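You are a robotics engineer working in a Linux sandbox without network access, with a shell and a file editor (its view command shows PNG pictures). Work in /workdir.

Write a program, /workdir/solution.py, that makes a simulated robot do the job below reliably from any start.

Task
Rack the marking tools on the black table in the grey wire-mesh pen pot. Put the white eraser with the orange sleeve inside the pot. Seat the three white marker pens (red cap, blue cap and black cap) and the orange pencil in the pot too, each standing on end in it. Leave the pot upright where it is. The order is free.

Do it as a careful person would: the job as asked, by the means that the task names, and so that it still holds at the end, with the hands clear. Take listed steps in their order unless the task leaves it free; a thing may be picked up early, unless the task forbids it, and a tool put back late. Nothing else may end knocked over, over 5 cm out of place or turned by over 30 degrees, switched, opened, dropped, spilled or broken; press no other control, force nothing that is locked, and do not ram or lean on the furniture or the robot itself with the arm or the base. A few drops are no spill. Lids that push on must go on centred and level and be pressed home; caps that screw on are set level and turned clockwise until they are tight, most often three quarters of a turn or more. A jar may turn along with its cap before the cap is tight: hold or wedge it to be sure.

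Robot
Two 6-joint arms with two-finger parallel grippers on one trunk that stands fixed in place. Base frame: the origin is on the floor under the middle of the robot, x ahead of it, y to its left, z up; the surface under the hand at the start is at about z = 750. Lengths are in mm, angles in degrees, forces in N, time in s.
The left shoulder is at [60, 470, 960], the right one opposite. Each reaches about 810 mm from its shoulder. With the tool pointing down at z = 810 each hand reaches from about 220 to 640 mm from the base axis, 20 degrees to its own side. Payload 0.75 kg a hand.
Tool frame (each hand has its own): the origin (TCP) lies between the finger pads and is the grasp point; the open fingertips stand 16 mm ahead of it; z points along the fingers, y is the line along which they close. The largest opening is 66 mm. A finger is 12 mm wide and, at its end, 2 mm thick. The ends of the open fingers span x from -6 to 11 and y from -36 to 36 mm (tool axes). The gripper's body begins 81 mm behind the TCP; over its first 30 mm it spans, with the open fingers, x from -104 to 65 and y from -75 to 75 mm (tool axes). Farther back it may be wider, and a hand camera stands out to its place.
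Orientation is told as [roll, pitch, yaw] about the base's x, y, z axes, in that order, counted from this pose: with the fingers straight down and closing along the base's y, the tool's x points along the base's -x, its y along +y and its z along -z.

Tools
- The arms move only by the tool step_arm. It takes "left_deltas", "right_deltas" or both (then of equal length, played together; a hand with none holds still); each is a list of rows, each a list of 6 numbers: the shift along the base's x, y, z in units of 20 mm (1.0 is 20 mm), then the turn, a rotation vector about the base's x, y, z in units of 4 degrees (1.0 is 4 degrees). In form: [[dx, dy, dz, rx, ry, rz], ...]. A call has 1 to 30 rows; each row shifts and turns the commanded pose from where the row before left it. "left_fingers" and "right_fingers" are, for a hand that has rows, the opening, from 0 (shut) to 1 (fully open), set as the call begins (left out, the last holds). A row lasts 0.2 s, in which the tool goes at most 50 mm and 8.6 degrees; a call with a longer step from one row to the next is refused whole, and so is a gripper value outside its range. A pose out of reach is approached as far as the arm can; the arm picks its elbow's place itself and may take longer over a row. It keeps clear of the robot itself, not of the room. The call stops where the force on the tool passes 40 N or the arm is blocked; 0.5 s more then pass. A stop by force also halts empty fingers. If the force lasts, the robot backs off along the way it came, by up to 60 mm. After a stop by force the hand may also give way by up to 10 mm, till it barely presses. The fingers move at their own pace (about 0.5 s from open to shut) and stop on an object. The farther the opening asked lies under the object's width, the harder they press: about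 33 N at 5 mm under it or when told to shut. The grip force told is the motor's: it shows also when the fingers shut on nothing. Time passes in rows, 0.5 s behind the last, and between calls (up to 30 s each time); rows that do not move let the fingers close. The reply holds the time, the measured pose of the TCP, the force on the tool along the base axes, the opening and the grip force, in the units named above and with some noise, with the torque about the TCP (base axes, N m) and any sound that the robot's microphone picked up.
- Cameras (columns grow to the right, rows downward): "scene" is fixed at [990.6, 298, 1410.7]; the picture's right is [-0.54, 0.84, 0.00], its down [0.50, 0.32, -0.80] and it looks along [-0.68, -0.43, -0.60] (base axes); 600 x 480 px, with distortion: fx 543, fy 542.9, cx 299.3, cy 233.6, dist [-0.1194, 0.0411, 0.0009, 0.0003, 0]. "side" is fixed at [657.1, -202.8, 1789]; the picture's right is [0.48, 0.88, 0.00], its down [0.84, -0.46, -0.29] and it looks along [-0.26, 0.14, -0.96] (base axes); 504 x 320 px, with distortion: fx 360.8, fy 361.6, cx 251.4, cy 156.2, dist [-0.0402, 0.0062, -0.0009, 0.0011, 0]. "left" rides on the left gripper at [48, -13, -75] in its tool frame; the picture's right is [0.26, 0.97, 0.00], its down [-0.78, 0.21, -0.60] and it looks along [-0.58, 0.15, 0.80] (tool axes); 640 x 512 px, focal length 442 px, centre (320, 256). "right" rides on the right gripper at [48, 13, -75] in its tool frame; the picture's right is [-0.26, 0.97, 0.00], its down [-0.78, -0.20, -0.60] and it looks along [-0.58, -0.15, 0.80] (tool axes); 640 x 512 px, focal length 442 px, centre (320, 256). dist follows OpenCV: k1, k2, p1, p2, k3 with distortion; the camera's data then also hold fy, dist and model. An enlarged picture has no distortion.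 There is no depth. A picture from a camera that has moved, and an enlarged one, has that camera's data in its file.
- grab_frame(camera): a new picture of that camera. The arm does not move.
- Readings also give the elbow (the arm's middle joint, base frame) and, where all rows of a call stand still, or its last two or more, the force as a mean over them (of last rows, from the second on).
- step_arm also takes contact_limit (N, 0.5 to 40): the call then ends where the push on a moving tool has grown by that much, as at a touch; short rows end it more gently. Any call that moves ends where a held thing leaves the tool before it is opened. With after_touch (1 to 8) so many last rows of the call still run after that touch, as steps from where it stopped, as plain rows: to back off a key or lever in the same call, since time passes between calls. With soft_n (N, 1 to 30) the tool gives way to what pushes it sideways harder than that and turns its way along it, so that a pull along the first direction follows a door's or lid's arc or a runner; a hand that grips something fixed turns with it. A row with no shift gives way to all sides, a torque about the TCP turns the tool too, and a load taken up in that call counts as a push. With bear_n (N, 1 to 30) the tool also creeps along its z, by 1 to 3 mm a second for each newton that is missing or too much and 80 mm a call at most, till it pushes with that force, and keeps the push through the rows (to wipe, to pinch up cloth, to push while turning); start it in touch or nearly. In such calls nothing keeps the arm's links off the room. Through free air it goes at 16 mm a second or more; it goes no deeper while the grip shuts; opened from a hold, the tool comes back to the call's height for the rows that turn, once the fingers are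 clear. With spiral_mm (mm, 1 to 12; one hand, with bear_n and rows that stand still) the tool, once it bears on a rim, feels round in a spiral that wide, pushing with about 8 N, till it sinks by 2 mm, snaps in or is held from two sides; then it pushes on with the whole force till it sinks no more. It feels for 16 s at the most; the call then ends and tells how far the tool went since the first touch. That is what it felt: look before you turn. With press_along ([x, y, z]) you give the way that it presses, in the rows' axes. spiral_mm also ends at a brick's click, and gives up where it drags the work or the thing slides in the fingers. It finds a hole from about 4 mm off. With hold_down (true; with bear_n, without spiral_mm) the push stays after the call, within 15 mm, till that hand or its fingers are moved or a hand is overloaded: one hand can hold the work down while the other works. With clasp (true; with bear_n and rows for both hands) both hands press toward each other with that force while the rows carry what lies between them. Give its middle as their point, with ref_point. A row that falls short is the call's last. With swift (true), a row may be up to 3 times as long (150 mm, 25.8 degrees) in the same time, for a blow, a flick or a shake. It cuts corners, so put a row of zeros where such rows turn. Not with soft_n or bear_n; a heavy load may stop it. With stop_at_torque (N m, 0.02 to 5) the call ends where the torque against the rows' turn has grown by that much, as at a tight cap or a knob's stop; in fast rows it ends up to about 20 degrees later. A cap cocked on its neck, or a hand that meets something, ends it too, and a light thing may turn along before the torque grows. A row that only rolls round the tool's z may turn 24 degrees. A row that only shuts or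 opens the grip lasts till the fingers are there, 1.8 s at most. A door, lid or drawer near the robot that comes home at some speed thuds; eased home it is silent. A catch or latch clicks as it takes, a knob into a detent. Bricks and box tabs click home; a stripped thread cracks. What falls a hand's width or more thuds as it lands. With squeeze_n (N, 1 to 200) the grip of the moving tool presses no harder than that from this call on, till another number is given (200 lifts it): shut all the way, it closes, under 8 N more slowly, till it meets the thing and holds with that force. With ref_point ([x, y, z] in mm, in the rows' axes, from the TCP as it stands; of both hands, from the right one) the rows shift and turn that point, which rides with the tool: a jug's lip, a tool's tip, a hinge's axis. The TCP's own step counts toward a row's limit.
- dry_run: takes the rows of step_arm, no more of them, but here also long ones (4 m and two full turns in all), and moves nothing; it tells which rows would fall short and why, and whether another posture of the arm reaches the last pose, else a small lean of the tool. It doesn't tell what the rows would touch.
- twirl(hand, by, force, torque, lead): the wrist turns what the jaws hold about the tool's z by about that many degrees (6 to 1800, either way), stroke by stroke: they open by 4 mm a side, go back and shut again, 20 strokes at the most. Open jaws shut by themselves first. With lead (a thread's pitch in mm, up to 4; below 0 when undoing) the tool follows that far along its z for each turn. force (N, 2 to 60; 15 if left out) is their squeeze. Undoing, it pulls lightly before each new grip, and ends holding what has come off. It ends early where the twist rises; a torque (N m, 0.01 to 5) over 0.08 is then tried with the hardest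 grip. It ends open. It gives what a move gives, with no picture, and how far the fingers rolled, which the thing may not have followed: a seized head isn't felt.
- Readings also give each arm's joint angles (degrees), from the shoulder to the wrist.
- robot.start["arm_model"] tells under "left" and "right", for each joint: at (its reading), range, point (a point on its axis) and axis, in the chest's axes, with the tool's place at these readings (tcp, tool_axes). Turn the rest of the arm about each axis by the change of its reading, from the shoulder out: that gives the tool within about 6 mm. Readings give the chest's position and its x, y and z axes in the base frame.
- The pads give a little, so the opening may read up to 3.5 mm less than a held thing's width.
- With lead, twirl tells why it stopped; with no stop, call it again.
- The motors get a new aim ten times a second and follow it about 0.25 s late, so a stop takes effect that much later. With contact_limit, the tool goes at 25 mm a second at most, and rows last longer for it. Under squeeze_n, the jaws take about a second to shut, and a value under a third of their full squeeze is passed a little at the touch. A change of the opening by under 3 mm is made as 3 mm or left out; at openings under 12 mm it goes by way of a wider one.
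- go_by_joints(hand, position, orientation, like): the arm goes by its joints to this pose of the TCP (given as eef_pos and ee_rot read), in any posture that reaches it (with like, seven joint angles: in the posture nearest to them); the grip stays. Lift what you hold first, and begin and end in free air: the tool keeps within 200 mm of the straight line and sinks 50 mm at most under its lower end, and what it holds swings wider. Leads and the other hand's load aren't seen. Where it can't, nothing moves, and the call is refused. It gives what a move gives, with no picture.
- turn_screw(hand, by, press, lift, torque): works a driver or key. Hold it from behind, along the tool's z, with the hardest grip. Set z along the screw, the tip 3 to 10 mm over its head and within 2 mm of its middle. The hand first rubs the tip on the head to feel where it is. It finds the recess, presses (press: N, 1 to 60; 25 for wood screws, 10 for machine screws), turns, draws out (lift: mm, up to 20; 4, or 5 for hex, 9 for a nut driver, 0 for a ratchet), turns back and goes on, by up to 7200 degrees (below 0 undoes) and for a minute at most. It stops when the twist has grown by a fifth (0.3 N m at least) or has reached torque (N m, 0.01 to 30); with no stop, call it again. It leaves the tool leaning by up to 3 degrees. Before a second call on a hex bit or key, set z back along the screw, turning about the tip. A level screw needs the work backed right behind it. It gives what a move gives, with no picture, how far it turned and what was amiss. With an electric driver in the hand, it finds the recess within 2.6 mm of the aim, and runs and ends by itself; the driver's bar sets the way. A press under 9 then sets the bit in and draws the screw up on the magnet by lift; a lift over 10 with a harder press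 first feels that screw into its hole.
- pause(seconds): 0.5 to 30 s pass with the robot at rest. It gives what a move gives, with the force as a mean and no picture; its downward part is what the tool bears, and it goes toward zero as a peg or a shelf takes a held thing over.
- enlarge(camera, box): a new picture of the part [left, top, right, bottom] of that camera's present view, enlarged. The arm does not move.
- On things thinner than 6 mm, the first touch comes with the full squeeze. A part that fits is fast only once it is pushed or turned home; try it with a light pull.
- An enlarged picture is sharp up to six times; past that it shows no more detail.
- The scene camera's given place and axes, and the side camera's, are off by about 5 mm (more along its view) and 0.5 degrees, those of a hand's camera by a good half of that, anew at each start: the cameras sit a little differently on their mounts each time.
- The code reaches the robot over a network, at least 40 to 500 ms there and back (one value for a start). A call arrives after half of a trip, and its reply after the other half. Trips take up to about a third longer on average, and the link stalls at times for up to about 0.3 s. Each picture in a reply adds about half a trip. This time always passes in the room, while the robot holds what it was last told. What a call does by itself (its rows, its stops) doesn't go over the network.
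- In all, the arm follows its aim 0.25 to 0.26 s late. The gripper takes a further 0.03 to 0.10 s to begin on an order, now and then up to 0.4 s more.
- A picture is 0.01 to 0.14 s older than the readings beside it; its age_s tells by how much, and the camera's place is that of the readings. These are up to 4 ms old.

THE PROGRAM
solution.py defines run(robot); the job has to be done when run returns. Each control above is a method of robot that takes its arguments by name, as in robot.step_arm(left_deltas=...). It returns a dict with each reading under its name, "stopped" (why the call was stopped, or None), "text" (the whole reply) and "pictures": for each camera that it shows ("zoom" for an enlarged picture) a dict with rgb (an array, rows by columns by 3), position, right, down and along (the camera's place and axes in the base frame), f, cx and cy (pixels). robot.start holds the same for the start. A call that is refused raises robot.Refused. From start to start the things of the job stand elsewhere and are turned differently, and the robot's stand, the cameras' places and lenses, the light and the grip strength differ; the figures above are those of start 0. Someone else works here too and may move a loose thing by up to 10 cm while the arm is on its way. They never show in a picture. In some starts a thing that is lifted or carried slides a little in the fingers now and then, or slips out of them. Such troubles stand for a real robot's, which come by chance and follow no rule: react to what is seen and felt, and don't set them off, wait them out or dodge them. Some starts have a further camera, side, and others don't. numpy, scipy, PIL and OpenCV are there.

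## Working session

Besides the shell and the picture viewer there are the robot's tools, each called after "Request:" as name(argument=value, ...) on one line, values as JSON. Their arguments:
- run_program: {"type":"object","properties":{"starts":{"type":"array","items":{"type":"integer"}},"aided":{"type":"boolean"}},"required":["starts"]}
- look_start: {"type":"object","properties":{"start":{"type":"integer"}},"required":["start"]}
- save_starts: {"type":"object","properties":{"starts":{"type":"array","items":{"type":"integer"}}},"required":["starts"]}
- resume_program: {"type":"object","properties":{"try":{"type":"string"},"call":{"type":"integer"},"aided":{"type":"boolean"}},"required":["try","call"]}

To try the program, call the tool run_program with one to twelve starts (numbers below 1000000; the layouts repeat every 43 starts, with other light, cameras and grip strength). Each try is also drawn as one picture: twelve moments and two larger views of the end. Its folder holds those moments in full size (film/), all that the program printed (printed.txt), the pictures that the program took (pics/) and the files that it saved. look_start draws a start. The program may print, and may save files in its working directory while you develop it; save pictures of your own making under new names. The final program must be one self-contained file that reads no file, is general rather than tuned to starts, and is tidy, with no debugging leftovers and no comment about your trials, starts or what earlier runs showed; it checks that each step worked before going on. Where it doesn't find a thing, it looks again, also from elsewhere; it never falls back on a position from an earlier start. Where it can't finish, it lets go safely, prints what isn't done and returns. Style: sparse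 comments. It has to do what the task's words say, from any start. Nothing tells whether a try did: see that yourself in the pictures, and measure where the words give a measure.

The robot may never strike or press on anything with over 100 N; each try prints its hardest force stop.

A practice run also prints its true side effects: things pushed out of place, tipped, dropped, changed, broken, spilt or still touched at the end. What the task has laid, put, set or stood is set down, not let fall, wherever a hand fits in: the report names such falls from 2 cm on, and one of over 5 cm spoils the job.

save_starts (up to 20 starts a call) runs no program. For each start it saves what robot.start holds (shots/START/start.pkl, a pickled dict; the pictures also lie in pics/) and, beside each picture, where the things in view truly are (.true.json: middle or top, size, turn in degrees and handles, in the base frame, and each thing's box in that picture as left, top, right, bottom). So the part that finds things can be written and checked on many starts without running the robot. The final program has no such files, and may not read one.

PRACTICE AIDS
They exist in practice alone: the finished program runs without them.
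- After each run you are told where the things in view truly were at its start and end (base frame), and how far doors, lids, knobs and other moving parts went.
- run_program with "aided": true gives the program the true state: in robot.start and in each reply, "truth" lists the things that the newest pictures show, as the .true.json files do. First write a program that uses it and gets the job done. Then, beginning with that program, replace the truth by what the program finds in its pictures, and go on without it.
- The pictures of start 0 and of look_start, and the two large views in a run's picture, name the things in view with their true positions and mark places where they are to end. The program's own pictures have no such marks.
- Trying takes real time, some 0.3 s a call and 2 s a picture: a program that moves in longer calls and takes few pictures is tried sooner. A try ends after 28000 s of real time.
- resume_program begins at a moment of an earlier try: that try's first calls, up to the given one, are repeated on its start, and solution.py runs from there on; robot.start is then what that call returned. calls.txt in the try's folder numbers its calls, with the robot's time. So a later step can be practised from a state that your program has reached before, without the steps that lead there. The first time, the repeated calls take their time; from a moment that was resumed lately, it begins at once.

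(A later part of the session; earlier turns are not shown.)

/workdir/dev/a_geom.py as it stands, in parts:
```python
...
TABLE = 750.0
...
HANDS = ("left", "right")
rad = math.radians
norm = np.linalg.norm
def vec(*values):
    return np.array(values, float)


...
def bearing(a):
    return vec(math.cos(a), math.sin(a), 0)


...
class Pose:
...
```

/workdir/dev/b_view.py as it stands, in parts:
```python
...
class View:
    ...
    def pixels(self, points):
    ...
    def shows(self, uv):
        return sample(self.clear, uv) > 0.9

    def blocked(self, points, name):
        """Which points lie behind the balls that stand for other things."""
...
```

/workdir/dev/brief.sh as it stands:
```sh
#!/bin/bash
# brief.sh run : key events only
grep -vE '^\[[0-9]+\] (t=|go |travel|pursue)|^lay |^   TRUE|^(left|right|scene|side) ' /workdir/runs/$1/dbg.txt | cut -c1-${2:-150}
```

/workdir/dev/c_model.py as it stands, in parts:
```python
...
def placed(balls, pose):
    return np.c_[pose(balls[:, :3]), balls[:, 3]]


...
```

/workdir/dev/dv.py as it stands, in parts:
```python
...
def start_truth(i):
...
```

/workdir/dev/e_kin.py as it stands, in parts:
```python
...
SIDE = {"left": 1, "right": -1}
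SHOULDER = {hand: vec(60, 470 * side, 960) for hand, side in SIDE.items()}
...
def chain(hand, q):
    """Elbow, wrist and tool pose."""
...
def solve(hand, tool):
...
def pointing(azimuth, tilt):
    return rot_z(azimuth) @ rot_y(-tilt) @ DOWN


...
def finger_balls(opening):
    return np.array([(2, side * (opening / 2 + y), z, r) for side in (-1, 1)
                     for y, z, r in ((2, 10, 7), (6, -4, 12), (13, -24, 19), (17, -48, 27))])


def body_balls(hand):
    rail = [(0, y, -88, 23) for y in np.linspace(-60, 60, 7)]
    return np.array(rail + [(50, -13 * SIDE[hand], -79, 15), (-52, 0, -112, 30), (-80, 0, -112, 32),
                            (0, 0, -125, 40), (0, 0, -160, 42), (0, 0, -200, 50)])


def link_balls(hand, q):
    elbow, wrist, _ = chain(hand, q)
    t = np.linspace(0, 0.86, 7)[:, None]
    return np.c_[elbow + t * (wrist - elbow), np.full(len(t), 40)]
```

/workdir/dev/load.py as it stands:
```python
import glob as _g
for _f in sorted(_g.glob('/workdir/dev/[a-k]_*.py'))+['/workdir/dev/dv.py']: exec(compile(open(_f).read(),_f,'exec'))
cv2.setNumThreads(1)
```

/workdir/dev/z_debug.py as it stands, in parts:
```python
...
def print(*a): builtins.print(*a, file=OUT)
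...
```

View /tmp/a.jpg

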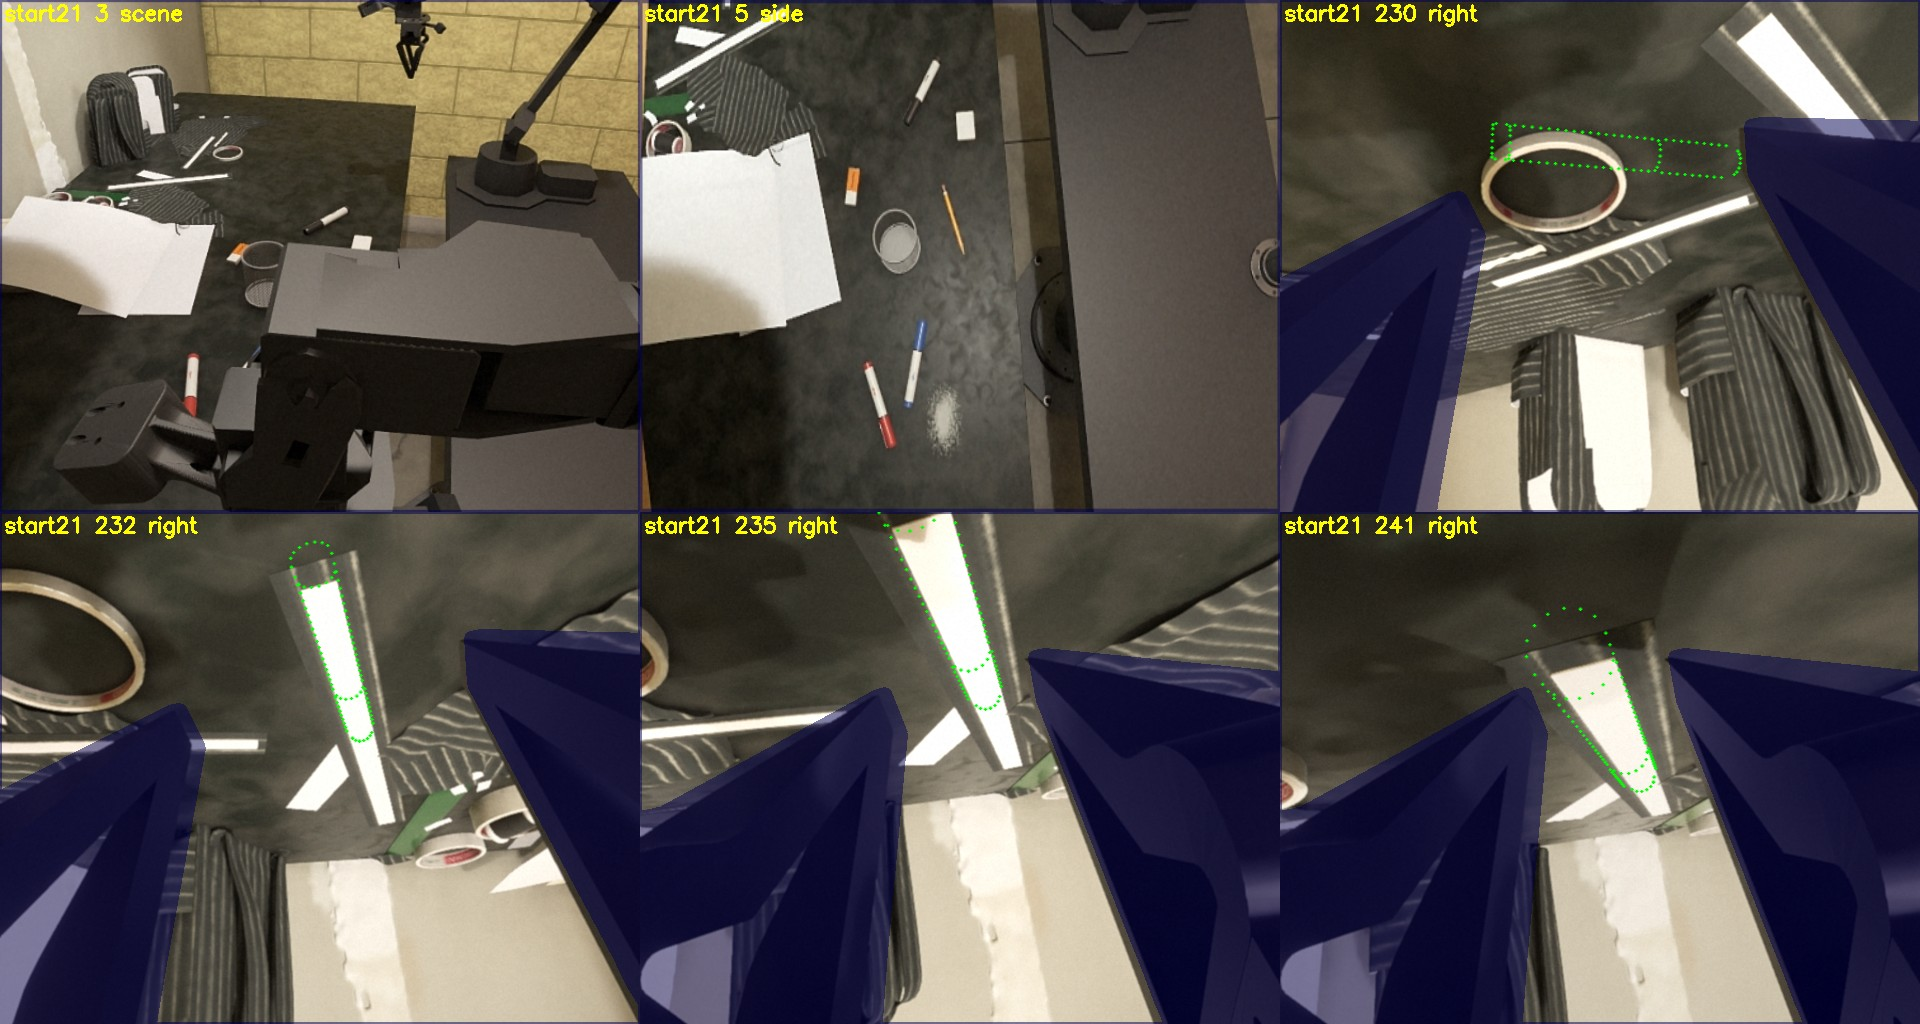

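```bash
cd /workdir/dev && cat > t33.py <<'EOF'
exec(open('load.py').read())
for i in range(30):
    s=pickle.load(open(f'/workdir/shots/{i}/start.pkl','rb'))
    p=s['pictures']
    _,T=start_truth(i)
    far={n:min(norm((P.p-SHOULDER[h])[:2]) for h in HANDS) for n,P in T.items()}
    print(i,'scene',np.round(p['scene']['position']),'side',np.round(p['side']['position']) if 'side' in p else None,'L',np.round(s['left_eef_pos']),'R',np.round(s['right_eef_pos']),' '.join(f'{n[:3]}{d:.0f}' for n,d in far.items()))
print(s['arm_model']['left'])
EOF
python3 t33.py; cat z_debug.py; cat t21.py t28.py t10.py
```

```text
0 scene [ 991.  298. 1411.] side [ 657. -203. 1789.] L [ 289.   27. 1077.] R [ 388. -273. 1072.] era628 pot560 pen483 blu574 bla435 red549
1 scene [ 910.  -24. 1544.] side [ 362.  114. 1796.] L [ 311.  169. 1105.] R [ 329. -132. 1034.] era613 pot529 pen497 blu383 bla395 red570
2 scene [ 908. -520. 1686.] side [ 108.  -24. 2000.] L [ 364.  418. 1134.] R [ 409. -571. 1019.] era612 pot485 pen285 blu353 bla531 red487
3 scene [ 975. -324. 1582.] side [ 196. -386. 1836.] L [ 293.  412. 1113.] R [ 396. -470. 1037.] era588 pot557 pen398 blu219 bla535 red408
4 scene [ 644. -528. 1722.] side [  77. -235. 1855.] L [ 283.  365. 1098.] R [ 396. -470. 1037.] era492 pot452 pen357 blu277 bla624 red508
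5 scene [ 966.  166. 1452.] side [ 222.  -54. 1786.] L [ 287.   41. 1066.] R [ 382. -336. 1082.] era353 pot486 pen469 blu539 bla214 red685
6 scene [ 788. -397. 1454.] side [ 398.    7. 1782.] L [ 272.  227. 1159.] R [ 289.   17. 1032.] era550 pot488 pen333 blu251 bla489 red594
7 scene [-203.  414. 1523.] side [ 345.    4. 1781.] L [ 289.  350. 1113.] R [ 290.  -11. 1061.] era483 pot564 pen416 blu263 bla487 red380
8 scene [ 803. -393. 1470.] side [ 371.  -97. 1808.] L [ 307.  284. 1092.] R [ 354.  -19. 1028.] era639 pot466 pen390 blu236 bla571 red559
9 scene [ 689.  819. 1434.] side [ 201.  -14. 2182.] L [ 341.  364. 1144.] R [ 290.  -11. 1079.] era601 pot484 pen458 blu346 bla501 red546
10 scene [ 947. -383. 1436.] side [  70.   57. 1762.] L [ 290.   11. 1032.] R [ 350. -374. 1072.] era415 pot439 pen379 blu446 bla242 red627
11 scene [ 836. -383. 1567.] side [ 350.  -24. 1816.] L [ 290.   -9. 1032.] R [ 321. -337. 1089.] era363 pot487 pen446 blu484 bla420 red579
12 scene [ 733. -772. 1584.] side [ 180. -187. 1956.] L [ 284.  307. 1156.] R [ 395. -610. 1020.] era643 pot497 pen386 blu295 bla558 red524
13 scene [ 918.  990. 1565.] side [ 384.   23. 1804.] L [ 304.  287. 1164.] R [ 290.    5. 1032.] era610 pot523 pen474 blu375 bla449 red558
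14 scene [ 300.  603. 1458.] side [ 555. -202. 1730.] L [ 267.  114. 1097.] R [ 315. -162. 1110.] era497 pot619 pen547 blu469 bla419 red669
15 scene [ 876.  361. 1492.] side [ 180. -110. 1816.] L [ 347.   71. 1033.] R [ 351. -228. 1059.] era503 pot608 pen341 blu466 bla527 red637
16 scene [ 849. -500. 1414.] side [ 441.  -40. 1780.] L [ 347.   73. 1033.] R [ 299. -190. 1100.] era406 pot565 pen473 blu516 bla445 red593
17 scene [ 501. -480. 1560.] side [ 444.  348. 1746.] L [ 333.  254. 1083.] R [ 285.  -54. 1069.] era657 pot643 pen551 blu349 bla433 red498
18 scene [ 988.  435. 1353.] side [ 281.  344. 1751.] L [ 335.  389. 1079.] R [ 353.  -27. 1032.] era602 pot592 pen425 blu238 bla486 red481
19 scene [ 911. -357. 1557.] side [ 408.  170. 1774.] L [ 347.   69. 1032.] R [ 395. -288. 1063.] era491 pot560 pen338 blu574 bla443 red644
20 scene [ 516. -378. 1632.] side [ 391.  343. 1775.] L [ 367.  292. 1071.] R [ 282.  -68. 1074.] era642 pot623 pen532 blu412 bla674 red691
21 scene [ 264.  613. 1393.] side [ 394.  120. 1784.] L [ 280.   76. 1057.] R [ 331. -257. 1100.] era591 pot572 pen464 blu572 bla390 red595
22 scene [ 989.  259. 1450.] side [ 176.  453. 2068.] L [ 324.  143. 1034.] R [ 338. -104. 1033.] era539 pot583 pen511 blu339 bla486 red588
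23 scene [ 806. -401. 1632.] side [ 163.  118. 2199.] L [ 265.  119. 1080.] R [ 277.  -87. 1095.] era548 pot553 pen537 blu380 bla469 red610
24 scene [ 882. -380. 1466.] side [ 410. -150. 1785.] L [ 300.  189. 1111.] R [ 282.  -70. 1075.] era585 pot591 pen499 blu309 bla483 red575
25 scene [ 641. -430. 1595.] side [ 108.  148. 2138.] L [ 303.  184. 1128.] R [ 288.  -37. 1082.] era624 pot638 pen501 blu275 bla377 red514
26 scene [ 302. -710. 1558.] side [ 422.   23. 2180.] L [ 345.   80. 1032.] R [ 313. -166. 1065.] era541 pot589 pen452 blu481 bla497 red604
27 scene [ 955. -343. 1415.] side [ 526. -444. 2070.] L [ 267.  113. 1097.] R [ 276.  -90. 1077.] era611 pot571 pen439 blu319 bla358 red508
28 scene [ 705.  598. 1458.] side [ 178.  -81. 2146.] L [ 271.  104. 1074.] R [ 331. -125. 1034.] era519 pot582 pen481 blu389 bla429 red602
29 scene [ 991. -524. 1703.] side [  14.   96. 1747.] L [ 414.  388. 1070.] R [ 290.   -8. 1032.] era515 pot575 pen431 blu291 bla467 red519
{'at': [13.08, 1.21, 0.0, 86.69, -0.04, 92.73, 13.01], 'range': [[-175.0, 175.0], [-104.0, 70.0], [0.0, 0.0], [2.0, 178.0], [-175.0, 175.0], [-105.0, 126.0], [-175.0, 175.0]], 'point': [[60.0, 470.0, -48.0], [60.0, 470.0, 0.0], [60.0, 470.0, 0.0], [124.2, 455.1, 298.7], [318.8, 409.9, 306.0], [416.2, 387.2, 309.7], [415.1, 387.6, 204.9]], 'axis': [[0.0, 0.0, -1.0], [0.2263, 0.974, 0.0], [0.0, 0.0, 0.0], [0.2263, 0.974, 0.0], [-0.9734, 0.2262, -0.0366], [0.2263, 0.9741, 0.0008], [0.0105, -0.0032, 0.9999]], 'slides': [False, False, False, False, False, False, False], 'tcp': [414.2, 387.9, 109.9], 'tool_axes': [[-1.0, 0.0004, 0.0097], [0.0004, 1.0, 0.0032], [-0.0097, 0.0032, -0.9999]]}


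import sys, pickle, copy, time, traceback
np.set_printoptions(precision=1, suppress=True, linewidth=220, legacy='1.25')
import builtins, io
OUT = io.StringIO()
def print(*a): builtins.print(*a, file=OUT)
KIND = {'pot': 'pen pot', 'eraser': 'eraser', 'pencil': 'orange pencil'}
class Spy:
    def __init__(s, robot):
        s.robot, s.start, s.Refused = robot, robot.start, robot.Refused
        s.n, s.t, s.truth, s.pic, s.log, s.npic = 0, 0, robot.start.get('truth', []), None, [], 0
    def __getattr__(s, name):
        def call(**k):
            o = getattr(s.robot, name)(**k); s.n += 1; s.t = o.get('t', s.t); s.truth = o.get('truth', s.truth)
            if o.get('pictures'):
                (c, p), = list(o['pictures'].items())[:1]; s.npic += 1; s.pic = (s.n, c, {a: b for a, b in p.items() if a != 'rgb'})
            if o.get('stopped'): print(f'[{s.n}] STOP', o['stopped'])
            extra = [l for l in o['text'].split('\n') if any(w in l.lower() for w in ('sound', 'thud', 'click', 'heard', 'slid', 'left the'))]
            if extra: print(f'[{s.n}] TEXT', extra)
            if 'left_eef_pos' in o: s.last = o
            return o
        return call
def true_of(spy, name, pose):
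    c = [t for t in spy.truth if t['name'] == KIND.get(name, 'marker pen')]
    mid = pose.p + (49 * UP if name == 'pot' else 0)
    return min(c, key=lambda t: norm(t['centre'] - mid)) if c else None
def tell(spy, belief, name, P=None):
    P = P or belief.pose(name); t = true_of(spy, name, P)
    if t is None: return f'{name[:3]}@{P.p.round()}' + (f' lean {math.degrees(math.acos(min(1, abs(P.R[2, 0])))):.0f}' if abs(P.R[2, 0]) > .1 else '')
    e = P.p + (49 * UP if name == 'pot' else 0) - t['centre']
    s = f'{name[:3]}{e}'
    if name != 'pot' and (t.get('tilt') or abs(P.R[2, 0]) > .1):
        a = P.R[:, 0] * np.sign(P.R[2, 0]); s += f' az{math.degrees(heading(a)):.0f} el{math.degrees(math.asin(min(1, a[2]))):.0f} (T yaw{t.get("yaw"):.0f} tilt{t.get("tilt")} z{t.get("foot_top_z")[0]:.0f})'
    return s
def plain(o):
    if isinstance(o, Pose): return ('pose', o.p.copy(), o.R.copy())
    if isinstance(o, dict): return {k: plain(v) for k, v in o.items()}
    return copy.deepcopy(o)
def run(robot):
    spy = Spy(robot); job = Job(spy); B = job.belief; G = globals()
    def hook(obj, name, after=None, before=None):
        f = obj[name] if isinstance(obj, dict) else getattr(obj, name)
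        def g(*a, **k):
            if before: before(*a, **k)
            r = f(*a, **k)
            if after: after(r, *a, **k)
            return r
        if isinstance(obj, dict): obj[name] = g
        else: setattr(obj, name, g)
    def snap(r, camera, *a, **k):
        if r is not None:
            r.call = spy.pic[0]
            spy.log.append(dict(pic=spy.pic, npic=spy.npic, camera=camera, belief=plain({k: getattr(B, k) for k in ('x', 'P', 'base', 'holder', 'q', 'mount')}),
                                opening=dict(job.arms.opening), truth=spy.truth, racked=list(job.racked), facing=dict(job.eyes.facing)))
    hook(job.eyes, 'view', snap)
    def seen(r, view, *a, **k):
        if a and a[0] and (a[0] == ["eraser"] or "eraser" not in a[0]) and sys._getframe(2).f_code.co_name == "observe": return
        print(f'[{view.call}] t={spy.t:.0f} {view.camera}:', '; '.join(tell(spy, B, n) + f' m{Trace(view, n, B.pose(n)).match():.2f}' for n in sorted(r)))
    hook(job.eyes, 'observe', seen); hook(job.eyes, 'discover', seen)
    def pursued(r, views, name, guesses, *a, **k):
        print(f'[{views[0].call}] pursue n={len(guesses)} score {r[0]:.2f}', tell(spy, B, name, r[1]), 'moved', (r[1].p - guesses[0].p), f'{math.degrees(norm(turn_between(r[1].R[:, 0], guesses[0].R[:, 0]))):.0f}deg',
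              ' '.join(f'{v.camera[:2]}:{Trace(v, name, r[1]).match():.2f}/{Trace(v, name, r[1]).in_sight():.1f}' for v in views))
    hook(G, 'pursue', pursued)
    hook(job.arms, 'go', lambda r, hand, goal, *a, **k: print(f'[{spy.n}] go {goal.p.round()} miss {r:.1f} off {B.tool(hand).p - goal.p} w {job.arms.opening[hand]} F {spy.last.get(hand + "_ft_force")}'))
    hook(job.arms, 'touch_down', lambda r, hand, goal: print(f'[{spy.n}] touch {B.tool(hand).p[2] - goal.p[2]:.1f} Fz {job.arms.borne[hand]}'))
    hook(job.arms, 'grip', lambda r, hand, w: print(f'[{spy.n}] grip {w:.0f} -> {r} tool {B.tool(hand).p} lowest {placed(finger_points(r), B.tool(hand))[:, 2].min():.1f}'))
    hook(job, 'travel', lambda r, hand, goal, *a, **k: print(f'[{spy.n}] travel {hand} {np.degrees(goal).round()} err {np.degrees(np.abs(B.q[hand] - goal)).max():.1f}'))
    hook(job, 'advance', before=lambda name, *a: print('=====', name))
    hook(job, 'recover', before=lambda: print('!!!!! RECOVER', spy.n))
    def grasped(r, self, *a):
        hand, g = r
        if not g: return print('plan none')
        T = g.tool(B.pose(g.name))
        print(f'plan {hand} cost {self.cost:.1f} {g.goal} slant {math.degrees(slant_of(g.name, g.grip)):.0f} tool {T.p.round()} az {math.degrees(heading(-T.R[:, 0])):.0f} cpu {time.process_time() - t0:.0f}')
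    hook(Planner, 'grasp', grasped)
    def lowering(hand, name, P, top):
        f, t = ends(name, P.pose); o = B.pose('pot').p + 4 * UP if P.goal == 'pot' else 0
        print(f'lower {P.goal} cost {P.cost:.1f} foot {f - o} top {t - o} az {math.degrees(heading(P.tool(B.own_pose(name)).R[:, 2])):.0f}')
    hook(job, 'lower', before=lowering)
    def reviewed(r, hand, *a):
        tp = true_of(spy, 'pot', B.pose('pot'))
        for t in spy.truth if tp else ():
            d = np.array(t['centre'], float) - tp['centre']
            if norm(d[:2]) < 60: print('   TRUE', t['name'], d if t is not tp else t['centre'], 'yaw', t['yaw'], 'tilt', t['tilt'], t['foot_top_z'])
    hook(job, 'rack', reviewed); hook(job.eyes, 'strays', lambda r, v: print('strays', r))
    moves = []
    hook(job.arms, 'send', lambda r, hand, tools, *a, **k: moves.append((spy.n, hand, [solve(hand, t) for t in tools], B.q[hand].copy(), r, job.held(hand), spy.last.get(hand + '_ft_force'))))
    hook(job.arms, 'jump', lambda r, hand, q: (moves.append((spy.n, hand, [q], B.q[hand].copy(), 'jump', None, None)), print(f'[{spy.n}] jump', hand)))
    hook(job.eyes, 'lay', lambda r, name, pose, *a: print('lay', name, pose.p))
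    if 'extra' in G: extra(job, spy, hook)
    t0 = time.process_time()
    try: job.run()
    except Exception: print(traceback.format_exc())
    print('cpu', round(time.process_time() - t0), 'calls', spy.n, 'pictures', len(spy.log), 'attempts', job.attempts)
    for h in HANDS: k = B.x[B.slot[h]]; print(h, np.degrees(k[:6]), k[6:9], k[15:18], 'sd', np.sqrt(np.diag(B.P))[B.slot[h]][15:18])
    for c in job.eyes.fixed: k = B.x[B.slot[c]]; print(c, k[:3], np.degrees(k[3:]))
    open('dbg.txt', 'w').write(OUT.getvalue())
    builtins.print(' | '.join(l[:70] for l in OUT.getvalue().split('\n') if l.startswith(('the ', 'there ', 'something', 'Not ', 'The ', 'Traceback', 'cpu')) or 'TEXT' in l)[-700:])
    pickle.dump(spy.log, open('log.pkl', 'wb')); pickle.dump(moves, open('moves.pkl', 'wb'))
exec(open('load.py').read())
class R: pass
def sim(i):
    s,tr=start_truth(i); r=R(); r.start=s; B=Belief(); A=Arms(r,B); E=Eyes(r,B,A)
    for n,P in tr.items(): E.lay(n,P)
    v=View(s['pictures']['scene'],'scene')
    bare,litter=clutter_of(v,[placed(SHAPES[n].balls,B.pose(n)) for n in B.base]); E.bare,E.clear=Margin(bare),Margin(~litter)
    racked=E.racked; print(i,'pot',tr['pot'].p[:2])
    for n in ['eraser','red marker','blue marker','black marker','pencil']:
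        line=f'   {n[:5]:5}'
        for step in range(4):
            t0=time.time(); pl=Planner(E,n,[])
            h,g=pl.grasp(HANDS,[],step)
            if not g: line+=' FAIL'; B.drop(n); break
            grip=squared(n,g.grip); P=pl.placing(h,grip,g.goal); T=P.tool(grip)
            line+=f' | {h[0]} {pl.cost:.1f} sl{math.degrees(slant_of(n,grip)):.0f} {g.goal} {P.cost:.1f}'
            if g.goal=='pot':
                f,t=ends(n,P.pose); pot=B.pose('pot').p
                line+=f' foot {(f-pot-4*UP).round()} top {(t-pot)[:2].round()} az {math.degrees(heading(T.R[:,2])):.0f} fg {pl.room.gap(placed(finger_points(grip_width(n,grip)+(5 if n=="eraser" else 8)),T)):.1f} gap {pl.room.gap(placed(SHAPES[n].balls,P.pose),table=False):.1f} {time.time()-t0:.0f}s'
                B.put(n,P.pose.moved(-UP*(f[2]-FLOOR)),HELD); racked.append(n); break
            line+=f' {P.pose.p[:2].round()} {time.time()-t0:.0f}s'; E.lay(n,P.pose)
        print(line,flush=True)
for i in map(int,sys.argv[1:]): sim(i)
exec(open('load.py').read())
cam=sys.argv[1]
for i in range(int(sys.argv[2]),30,2):
    s,tr=start_truth(i); v=View(s['pictures'][cam],cam); t0=time.time()
    names=list(CAPS)+['pencil','eraser']
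    line=f'{i:2d}'
    near=lambda n,P: norm(P.p-tr[n].p)<(35 if P.R[:,0]@tr[n].R[:,0]>0 else 70) and abs(P.R[:,0]@tr[n].R[:,0])>.95
    r=search(v,names); got={}
    for n in names:
        good=[(m,P) for m,P in r[n] if near(n,P)]; got[n]=good[0] if good else (0,tr[n])
    w=v.without([placed(SHAPES[n].balls,got[n][1]) for n in names]+[placed(POT.balls,tr['pot'])])
    r=search(w,names)
    for n in names:
        b=r[n][0] if r[n] else (0,tr[n])
        line+=f' | {n[:5]} {got[n][0]:.2f} {b[0]:.2f}'+(f' {b[1].p[:2].round()}' if b[0]>.35 else '')
    print(line,flush=True)
exec(open('load.py').read())
cv2.setNumThreads(1)
cam=sys.argv[1]
for i in range(30):
    s,tr=start_truth(i); v=View(s['pictures'][cam],cam); t0=time.time()
    r=search(v,list(SHAPES)); line=f'{i:2d} {time.time()-t0:.0f}s'
    for n in SHAPES:
        near=lambda P: norm(P.p-tr[n].p)<(35 if n=='pot' or P.R[:,0]@tr[n].R[:,0]>0 else 70) and (n=='pot' or abs(P.R[:,0]@tr[n].R[:,0])>.95)
        good=[(m,P) for m,P in r[n] if near(P)]; bad=[m for m,P in r[n] if not near(P)]
        g=good[0][0] if good else 0;b=max(bad+[0]); line+=f' | {n[:5]} {g:.2f} {b:.2f}'+('!' if g<b+.1 else ' ')
        if n in('pencil','black marker'): line+=f'{right_way_round(v,n,good[0][1])*np.sign(good[0][1].R[:,0]@tr[n].R[:,0]):5.1f}' if good else '     '
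    print(line)
```

```bash
cd /workdir/dev && cat a_geom.py | sed -n 1,97p && cat > t34.py <<'EOF'
exec(open('load.py').read())
spots=np.array([(x,y,TABLE) for x in range(240,721,30) for y in range(-440,441,40)],float)
cands=[(w,r,z) for w in (8,35,60) for r in (220,) for z in (960,1080)]
print(cands)
for i in range(30):
    s=pickle.load(open(f'/workdir/shots/{i}/start.pkl','rb'))
    line=f'{i:2d}'
    for h in HANDS:
      line+=' | '+h[0]
      for w,r,z in cands:
        a=rad(w)*SIDE[h]; tool=Pose(vec(*(SHOULDER[h]+r*bearing(a))[:2],z),pointing(a,0)); q=solve(h,tool)
        e,wr,_=chain(h,q); t=np.linspace(0,1,6)[:,None]
        balls=np.vstack([placed(np.vstack([finger_balls(66),body_balls(h)]),tool),link_balls(h,q),np.c_[SHOULDER[h]+t*(e-SHOULDER[h]),np.full(6,40)]]); balls[:,3]+=10
        out=[]
        for c in ('scene','side'):
            v=View(s['pictures'][c],c); v.blockers={'a':balls}
            out.append(int(100*(v.blocked(spots,'x')&v.shows(v.pixels(spots))).mean()))
        line+=f' {out[0]:2d}/{out[1]:<2d}'
    print(line)
for w,r,z in cands:
    a=rad(w); print(np.degrees(solve('left',Pose(vec(*(SHOULDER['left']+r*bearing(a))[:2],z),pointing(a,0)))))
EOF
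python3 t34.py
```

```text
import copy
import itertools
import math

import cv2
import numpy as np
from scipy.spatial.distance import cdist
from scipy.spatial.transform import Rotation

TABLE = 750.0
UP = np.array([0.0, 0.0, 1.0])
DOWN = np.diag([-1.0, 1.0, -1.0])
HANDS = ("left", "right")
rad = math.radians
norm = np.linalg.norm


def vec(*values):
    return np.array(values, float)


def unit(v):
    return v / (norm(v, axis=-1, keepdims=True) + 1e-12)


def rot_y(a):
    c, s = math.cos(a), math.sin(a)
    return np.array([[c, 0, s], [0, 1, 0], [-s, 0, c]])


def rot_z(a):
    c, s = math.cos(a), math.sin(a)
    return np.array([[c, -s, 0], [s, c, 0], [0, 0, 1]])


def rot_of(v):
    return cv2.Rodrigues(np.asarray(v, float))[0]


def turn_of(R):
    v = vec(R[2, 1] - R[1, 2], R[0, 2] - R[2, 0], R[1, 0] - R[0, 1]) / 2
    s, c = math.sqrt(v @ v), (R[0, 0] + R[1, 1] + R[2, 2] - 1) / 2
    return v * math.atan2(s, c) / max(s, 1e-15) if c > -0.9 else Rotation.from_matrix(R).as_rotvec()


def turn_between(a, b):
    axis = np.cross(a, b)
    return unit(axis) * math.atan2(norm(axis), a @ b)


def heading(v):
    return math.atan2(v[1], v[0])


def wrap(a):
    return (a + math.pi) % (2 * math.pi) - math.pi


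def bearing(a):
    return vec(math.cos(a), math.sin(a), 0)


def grid(reach, step):
    t = np.arange(-round(reach / step), round(reach / step) + 1) * step
    return np.stack(np.meshgrid(t, t), -1).reshape(-1, 2)


def spread(*values):
    """The covariance of a pose from its standard deviations in mm and degrees."""
    return np.diag(np.maximum(np.r_[values[:3], np.radians(values[3:])], 1e-4) ** 2)


class Pose:
    def __init__(self, p=(0, 0, 0), R=None):
        self.p = np.array(p, float)
        self.R = np.eye(3) if R is None else R

    def __matmul__(self, other):
        return Pose(self.p + self.R @ other.p, self.R @ other.R)

    def __call__(self, points):
        return np.asarray(points, float) @ self.R.T + self.p

    def inv(self):
        return Pose(-self.R.T @ self.p, self.R.T)

    def moved(self, shift, turn=None):
        return Pose(self.p + shift, self.R if turn is None else rot_of(turn) @ self.R)

    def minus(self, other):
        return np.r_[self.p - other.p, turn_of(self.R @ other.R.T)]

    def toward(self, other, share):
        d = other.minus(self) * share
        return self.moved(d[:3], d[3:])


[(8, 220, 960), (8, 220, 1080), (35, 220, 960), (35, 220, 1080), (60, 220, 960), (60, 220, 1080)]
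 0 | l  0/0   0/0   0/0   0/0   0/0   0/0  | r  0/0   0/0   0/0   0/0   0/0   0/0 
 1 | l  0/0   0/0   0/0   0/0   0/0   0/0  | r  0/0   0/0   0/0   0/0   0/0   0/0 
 2 | l  0/0   0/0   0/0   0/0   0/0   0/0  | r  0/0   0/0   0/0   0/0   0/0   0/0 
 3 | l  0/0   0/0   0/0   0/0   0/0   0/0  | r  0/0   0/0   0/0   0/0   0/0   0/0 
 4 | l  0/0   0/0   0/0   0/0   0/0   0/0  | r  0/0   0/0   0/0   0/0   0/0   0/0 
 5 | l  0/0   0/0   0/0   0/0   0/0   0/0  | r  0/0   0/0   0/0   0/0   0/0   0/0 
 6 | l  0/0   0/0   0/0   0/0   0/0   0/0  | r  0/0   0/0   0/0   0/0   0/0   0/0 
 7 | l  3/0   4/0   8/0  11/0  15/0  18/0  | r  0/0   0/0   0/0   0/0   0/0   0/0 
 8 | l  0/0   0/0   0/0   0/0   0/0   0/0  | r  0/0   0/0   0/0   0/0   0/0   0/0 
 9 | l  0/0   0/0   0/0   0/0   0/0   0/0  | r  0/0   0/0   0/0   0/0   0/0   0/0 
10 | l  0/0   0/0   0/0   0/0   0/0   0/0  | r  0/0   0/0   0/0   0/0   0/0   0/0 
11 | l  0/0   0/0   0/0   0/0   0/0   0/0  | r  0/0   0/0   0/0   0/0   0/0   0/0 
12 | l  0/0   0/0   0/0   0/0   0/0   0/0  | r  0/0   0/0   0/0   0/0   0/0   0/0 
13 | l  0/0   0/0   0/0   0/0   0/0   0/0  | r  0/0   0/0   0/0   0/0   0/0   0/0 
14 | l  4/0  23/0   0/0   0/0   0/0   0/0  | r  0/0   0/0   0/0   0/0   0/0   0/0 
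15 | l  0/0   0/0   0/0   0/0   0/0   0/0  | r  0/0   0/0   0/0   0/0   0/0   0/0 
16 | l  0/0   0/0   0/0   0/0   0/0   0/0  | r  0/0   0/0   0/0   0/0   0/0   0/0 
17 | l  0/0   0/0   0/0   0/0   0/0   0/0  | r  0/0   0/0   0/0   0/0   0/0   0/0 
18 | l  0/0   0/0   0/0   0/0   0/0   0/0  | r  0/0   0/0   0/0   0/0   0/0   0/0 
19 | l  0/0   0/0   0/0   0/0   0/0   0/0  | r  0/0   0/0   0/0   0/0   0/0   0/0 
20 | l  0/0   0/0   0/0   0/0   0/0   0/0  | r  0/0   0/0   0/0   0/0   0/0   0/0 
21 | l  8/0  81/0   0/0   4/0   0/0   0/0  | r  0/0   0/0   0/0   0/0   0/0   0/0 
22 | l  0/1   0/1   0/0   0/0   0/0   0/0  | r  0/0   0/0   0/0   0/0   0/0   0/0 
23 | l  0/0   0/0   0/0   0/0   0/0   0/0  | r  0/0   0/0   0/0   0/0   0/0   0/0 
24 | l  0/0   0/0   0/0   0/0   0/0   0/0  | r  0/0   0/0   0/0   0/0   0/0   0/0 
25 | l  0/0   0/0   0/0   0/0   0/0   0/0  | r  0/0   0/0   0/0   0/0   0/0   0/0 
26 | l  0/0   0/0   0/0   0/0   0/0   0/0  | r 12/0  23/0   1/0   3/0   0/0   0/0 
27 | l  0/0   0/0   0/0   0/0   0/0   0/0  | r  0/0   0/0   0/0   0/0   0/0   0/0 
28 | l  0/0   0/0   0/0   0/0   0/0   0/0  | r  0/0   0/0   0/0   0/0   0/0   0/0 
29 | l  0/0   0/0   0/0   0/0   0/0   0/0  | r  0/0   0/0   0/0   0/0   0/0   0/0 
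[  8.  -23.1 132.5   0.   70.6   0. ]
[  8.  -26.2 111.6   0.   94.6   0. ]
[ 35.  -23.1 132.5   0.   70.6   0. ]
[ 35.  -26.2 111.6   0.   94.6   0. ]
[ 60.  -23.1 132.5   0.   70.6  -0. ]
[ 60.  -26.2 111.6   0.   94.6  -0. ]
```

```bash
cd /workdir/dev && ./brief.sh 013_start14 200 | head -70; echo; ./brief.sh 013_start22 200 | head -40
```

```text
[1] jump left
[2] jump right
===== eraser
plan right cost 1.6 lay slant -102 tool [ 432. -126.  767.] az 27 cpu 21
[32] touch 3.1 Fz 11.0
[33] grip 0 -> 20.7 tool [ 430.5 -123.7  770.2] lowest 752.9
lower lay cost 1.5 foot [423.2 -74.4 756. ] top [ 476.8 -105.6  756. ] az -31
[47] grip 27 -> 27.0 tool [453.4 -91.4 770. ] lowest 752.7
===== eraser
plan left cost 2.9 stand slant 48 tool [427. -76. 767.] az -30 cpu 33
[81] touch 2.7 Fz 8.5
[82] grip 0 -> 21.0 tool [421.8 -79.  770. ] lowest 752.7
lower stand cost 2.5 foot [540. 150. 750.] top [540. 150. 812.] az -105
[101] grip 27 -> 26.7 tool [544.6 162.4 810.3] lowest 797.0
===== eraser
plan left cost 1.9 pot slant -16 tool [539. 149. 819.] az -15 cpu 42
[115] grip 0 -> 10.5 tool [540.  149.7 820.1] lowest 802.5
lower pot cost 2.0 foot [  8.5 -10.6   3.3] top [  8.5 -10.6  65.3] az -48
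[142] grip 18 -> 17.4 tool [514.1  23.4 824.5] lowest 806.8
===== red marker
plan left cost 3.2 lay slant 66 tool [615. 118. 773.] az -116 cpu 50
[166] touch 2.5 Fz 7.4
[167] grip 0 -> 18.6 tool [616.5 116.8 775.7] lowest 755.0
lower lay cost 0.4 foot [569.  247.5 759. ] top [571.  112.5 759. ] az -89
[184] grip 27 -> 27.0 tool [568.8 223.2 776.2] lowest 758.3
===== red marker
plan left cost 0.0 pot slant 50 tool [568. 238. 767.] az -89 cpu 54
[201] touch 2.1 Fz 5.8
[202] grip 0 -> 19.2 tool [563.4 239.6 770. ] lowest 752.4
lower pot cost 0.1 foot [22.5  5.   0.4] top [ 22.5   5.  135.4] az -90
[236] grip 27 -> 27.0 tool [525.   49.2 883.2] lowest 869.9
===== blue marker
plan left cost 0.0 pot slant 50 tool [483. 241. 767.] az -124 cpu 67
[256] touch 2.3 Fz 10.1
[257] grip 0 -> 15.6 tool [484.  241.2 769.6] lowest 752.2
lower pot cost 0.1 foot [-15.  -17.5   0.4] top [-15.  -17.5 135.4] az -75
[284] grip 28 -> 27.6 tool [485.5  27.  881.8] lowest 868.2
===== black marker
plan right cost 0.2 pot slant 50 tool [ 383. -212.  767.] az -45 cpu 81
[303] touch 2.6 Fz 8.2
[304] grip 0 -> 18.9 tool [ 382.7 -212.3  770. ] lowest 752.6
lower pot cost 0.3 foot [-12.5  10.    0.3] top [-12.5  10.  135.3] az 75
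[328] grip 26 -> 25.8 tool [488.6  34.1 881.9] lowest 869.3
===== pencil
plan right cost 3.0 pot slant 66 tool [362. -12. 768.] az 50 cpu 91
plan right cost 1.8 pot slant 66 tool [359. -14. 768.] az 50 cpu 92
the pencil isn't where it was
!!!!! RECOVER 344
===== pencil
plan left cost 0.9 lay slant -102 tool [396.  30. 767.] az 50 cpu 93
[369] touch 1.3 Fz 10.5
[370] grip 0 -> 6.6 tool [397.7  29.  768.7] lowest 751.4
lower lay cost 0.8 foot [376.6  61.8 753.6] top [343.4 -61.8 753.6] az -105
[386] grip 16 -> 15.9 tool [358.8  -6.  771.6] lowest 754.2
===== pencil
plan left cost 0.8 pot slant 43 tool [373.  46. 767.] az -105 cpu 97
[408] touch 1.6 Fz 9.8
[409] grip 0 -> 6.6 tool [369.5  44.4 768.5] lowest 751.8
lower pot cost 0.0 foot [ 5.  15.   0.3] top [  5.   32.8 127.1] az -103
[450] grip 15 -> 15.9 tool [514.1  78.3 865.8] lowest 853.3
strays []
cpu 126 calls 459 pictures 153 attempts {'eraser': 3, 'pencil': 3, 'red marker': 2, 'blue marker': 1, 'black marker': 1}

[1] jump left
[2] jump right
===== eraser
plan right cost 3.1 stand slant 48 tool [ 513. -193.  767.] az -54 cpu 25
[33] touch 0.4 Fz 12.3
[34] grip 0 -> 21.0 tool [ 514.6 -190.6  767.9] lowest 750.7
lower stand cost 2.8 foot [ 540. -210.  750.] top [ 540. -210.  812.] az -31
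[50] grip 28 -> 27.9 tool [ 529.8 -203.   809.8] lowest 796.7
===== eraser
plan right cost 2.8 pot slant -23 tool [ 539. -213.  819.] az 60 cpu 35
[66] grip 0 -> 10.5 tool [ 538.2 -214.8  818.7] lowest 800.8
lower pot cost 2.6 foot [11.2 19.5  3.5] top [11.3 19.5 65.5] az 60
something is in the way of the eraser
!!!!! RECOVER 94
===== eraser
lower pot cost 2.7 foot [11.2 19.5  3.6] top [11.3 19.5 65.6] az 60
[125] grip 17 -> 17.4 tool [456.7  59.7 830.8] lowest 812.9
===== red marker
plan left cost 0.3 pot slant 66 tool [549. 259. 768.] az -51 cpu 44
[161] touch -0.7 Fz 10.2
[162] grip 0 -> 15.3 tool [549.4 256.4 766.9] lowest 749.0
lower pot cost 0.0 foot [22.5 -5.   0.7] top [ 22.5  -5.  135.7] az -105
[181] grip 26 -> 26.4 tool [471.3  46.8 871.8] lowest 862.5
===== blue marker
plan left cost 0.7 pot slant 66 tool [341. 235. 768.] az -172 cpu 58
[202] touch -0.0 Fz 10.5
[203] grip 0 -> 19.2 tool [339.9 236.9 767.9] lowest 750.0
lower pot cost 0.2 foot [  2.5 -22.5   0.7] top [  2.5 -22.5 135.7] az 15
[229] grip 27 -> 27.0 tool [442.5  19.1 873.4] lowest 863.9
===== black marker
plan right cost 0.4 lay slant -102 tool [ 418. -138.  767.] az 56 cpu 69
[249] touch 0.8 Fz 7.6
[250] grip 0 -> 15.6 tool [ 414.3 -138.3  768.1] lowest 750.8
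lower lay cost 0.3 foot [436.8 -84.6 759. ] top [ 403.2 -215.4  759. ] az -105
[273] grip 27 -> 26.7 tool [ 422.  -150.7  767.9] lowest 750.4
===== black marker
plan right cost 0.2 pot slant 50 tool [ 407. -205.  767.] az 76 cpu 72
[291] touch 0.9 Fz 3.6
[292] grip 0 -> 15.6 tool [ 407.4 -208.9  768.4] lowest 751.0
lower pot cost 0.0 foot [-15.   10.    0.8] top [-15.   10.  135.8] az 15
```

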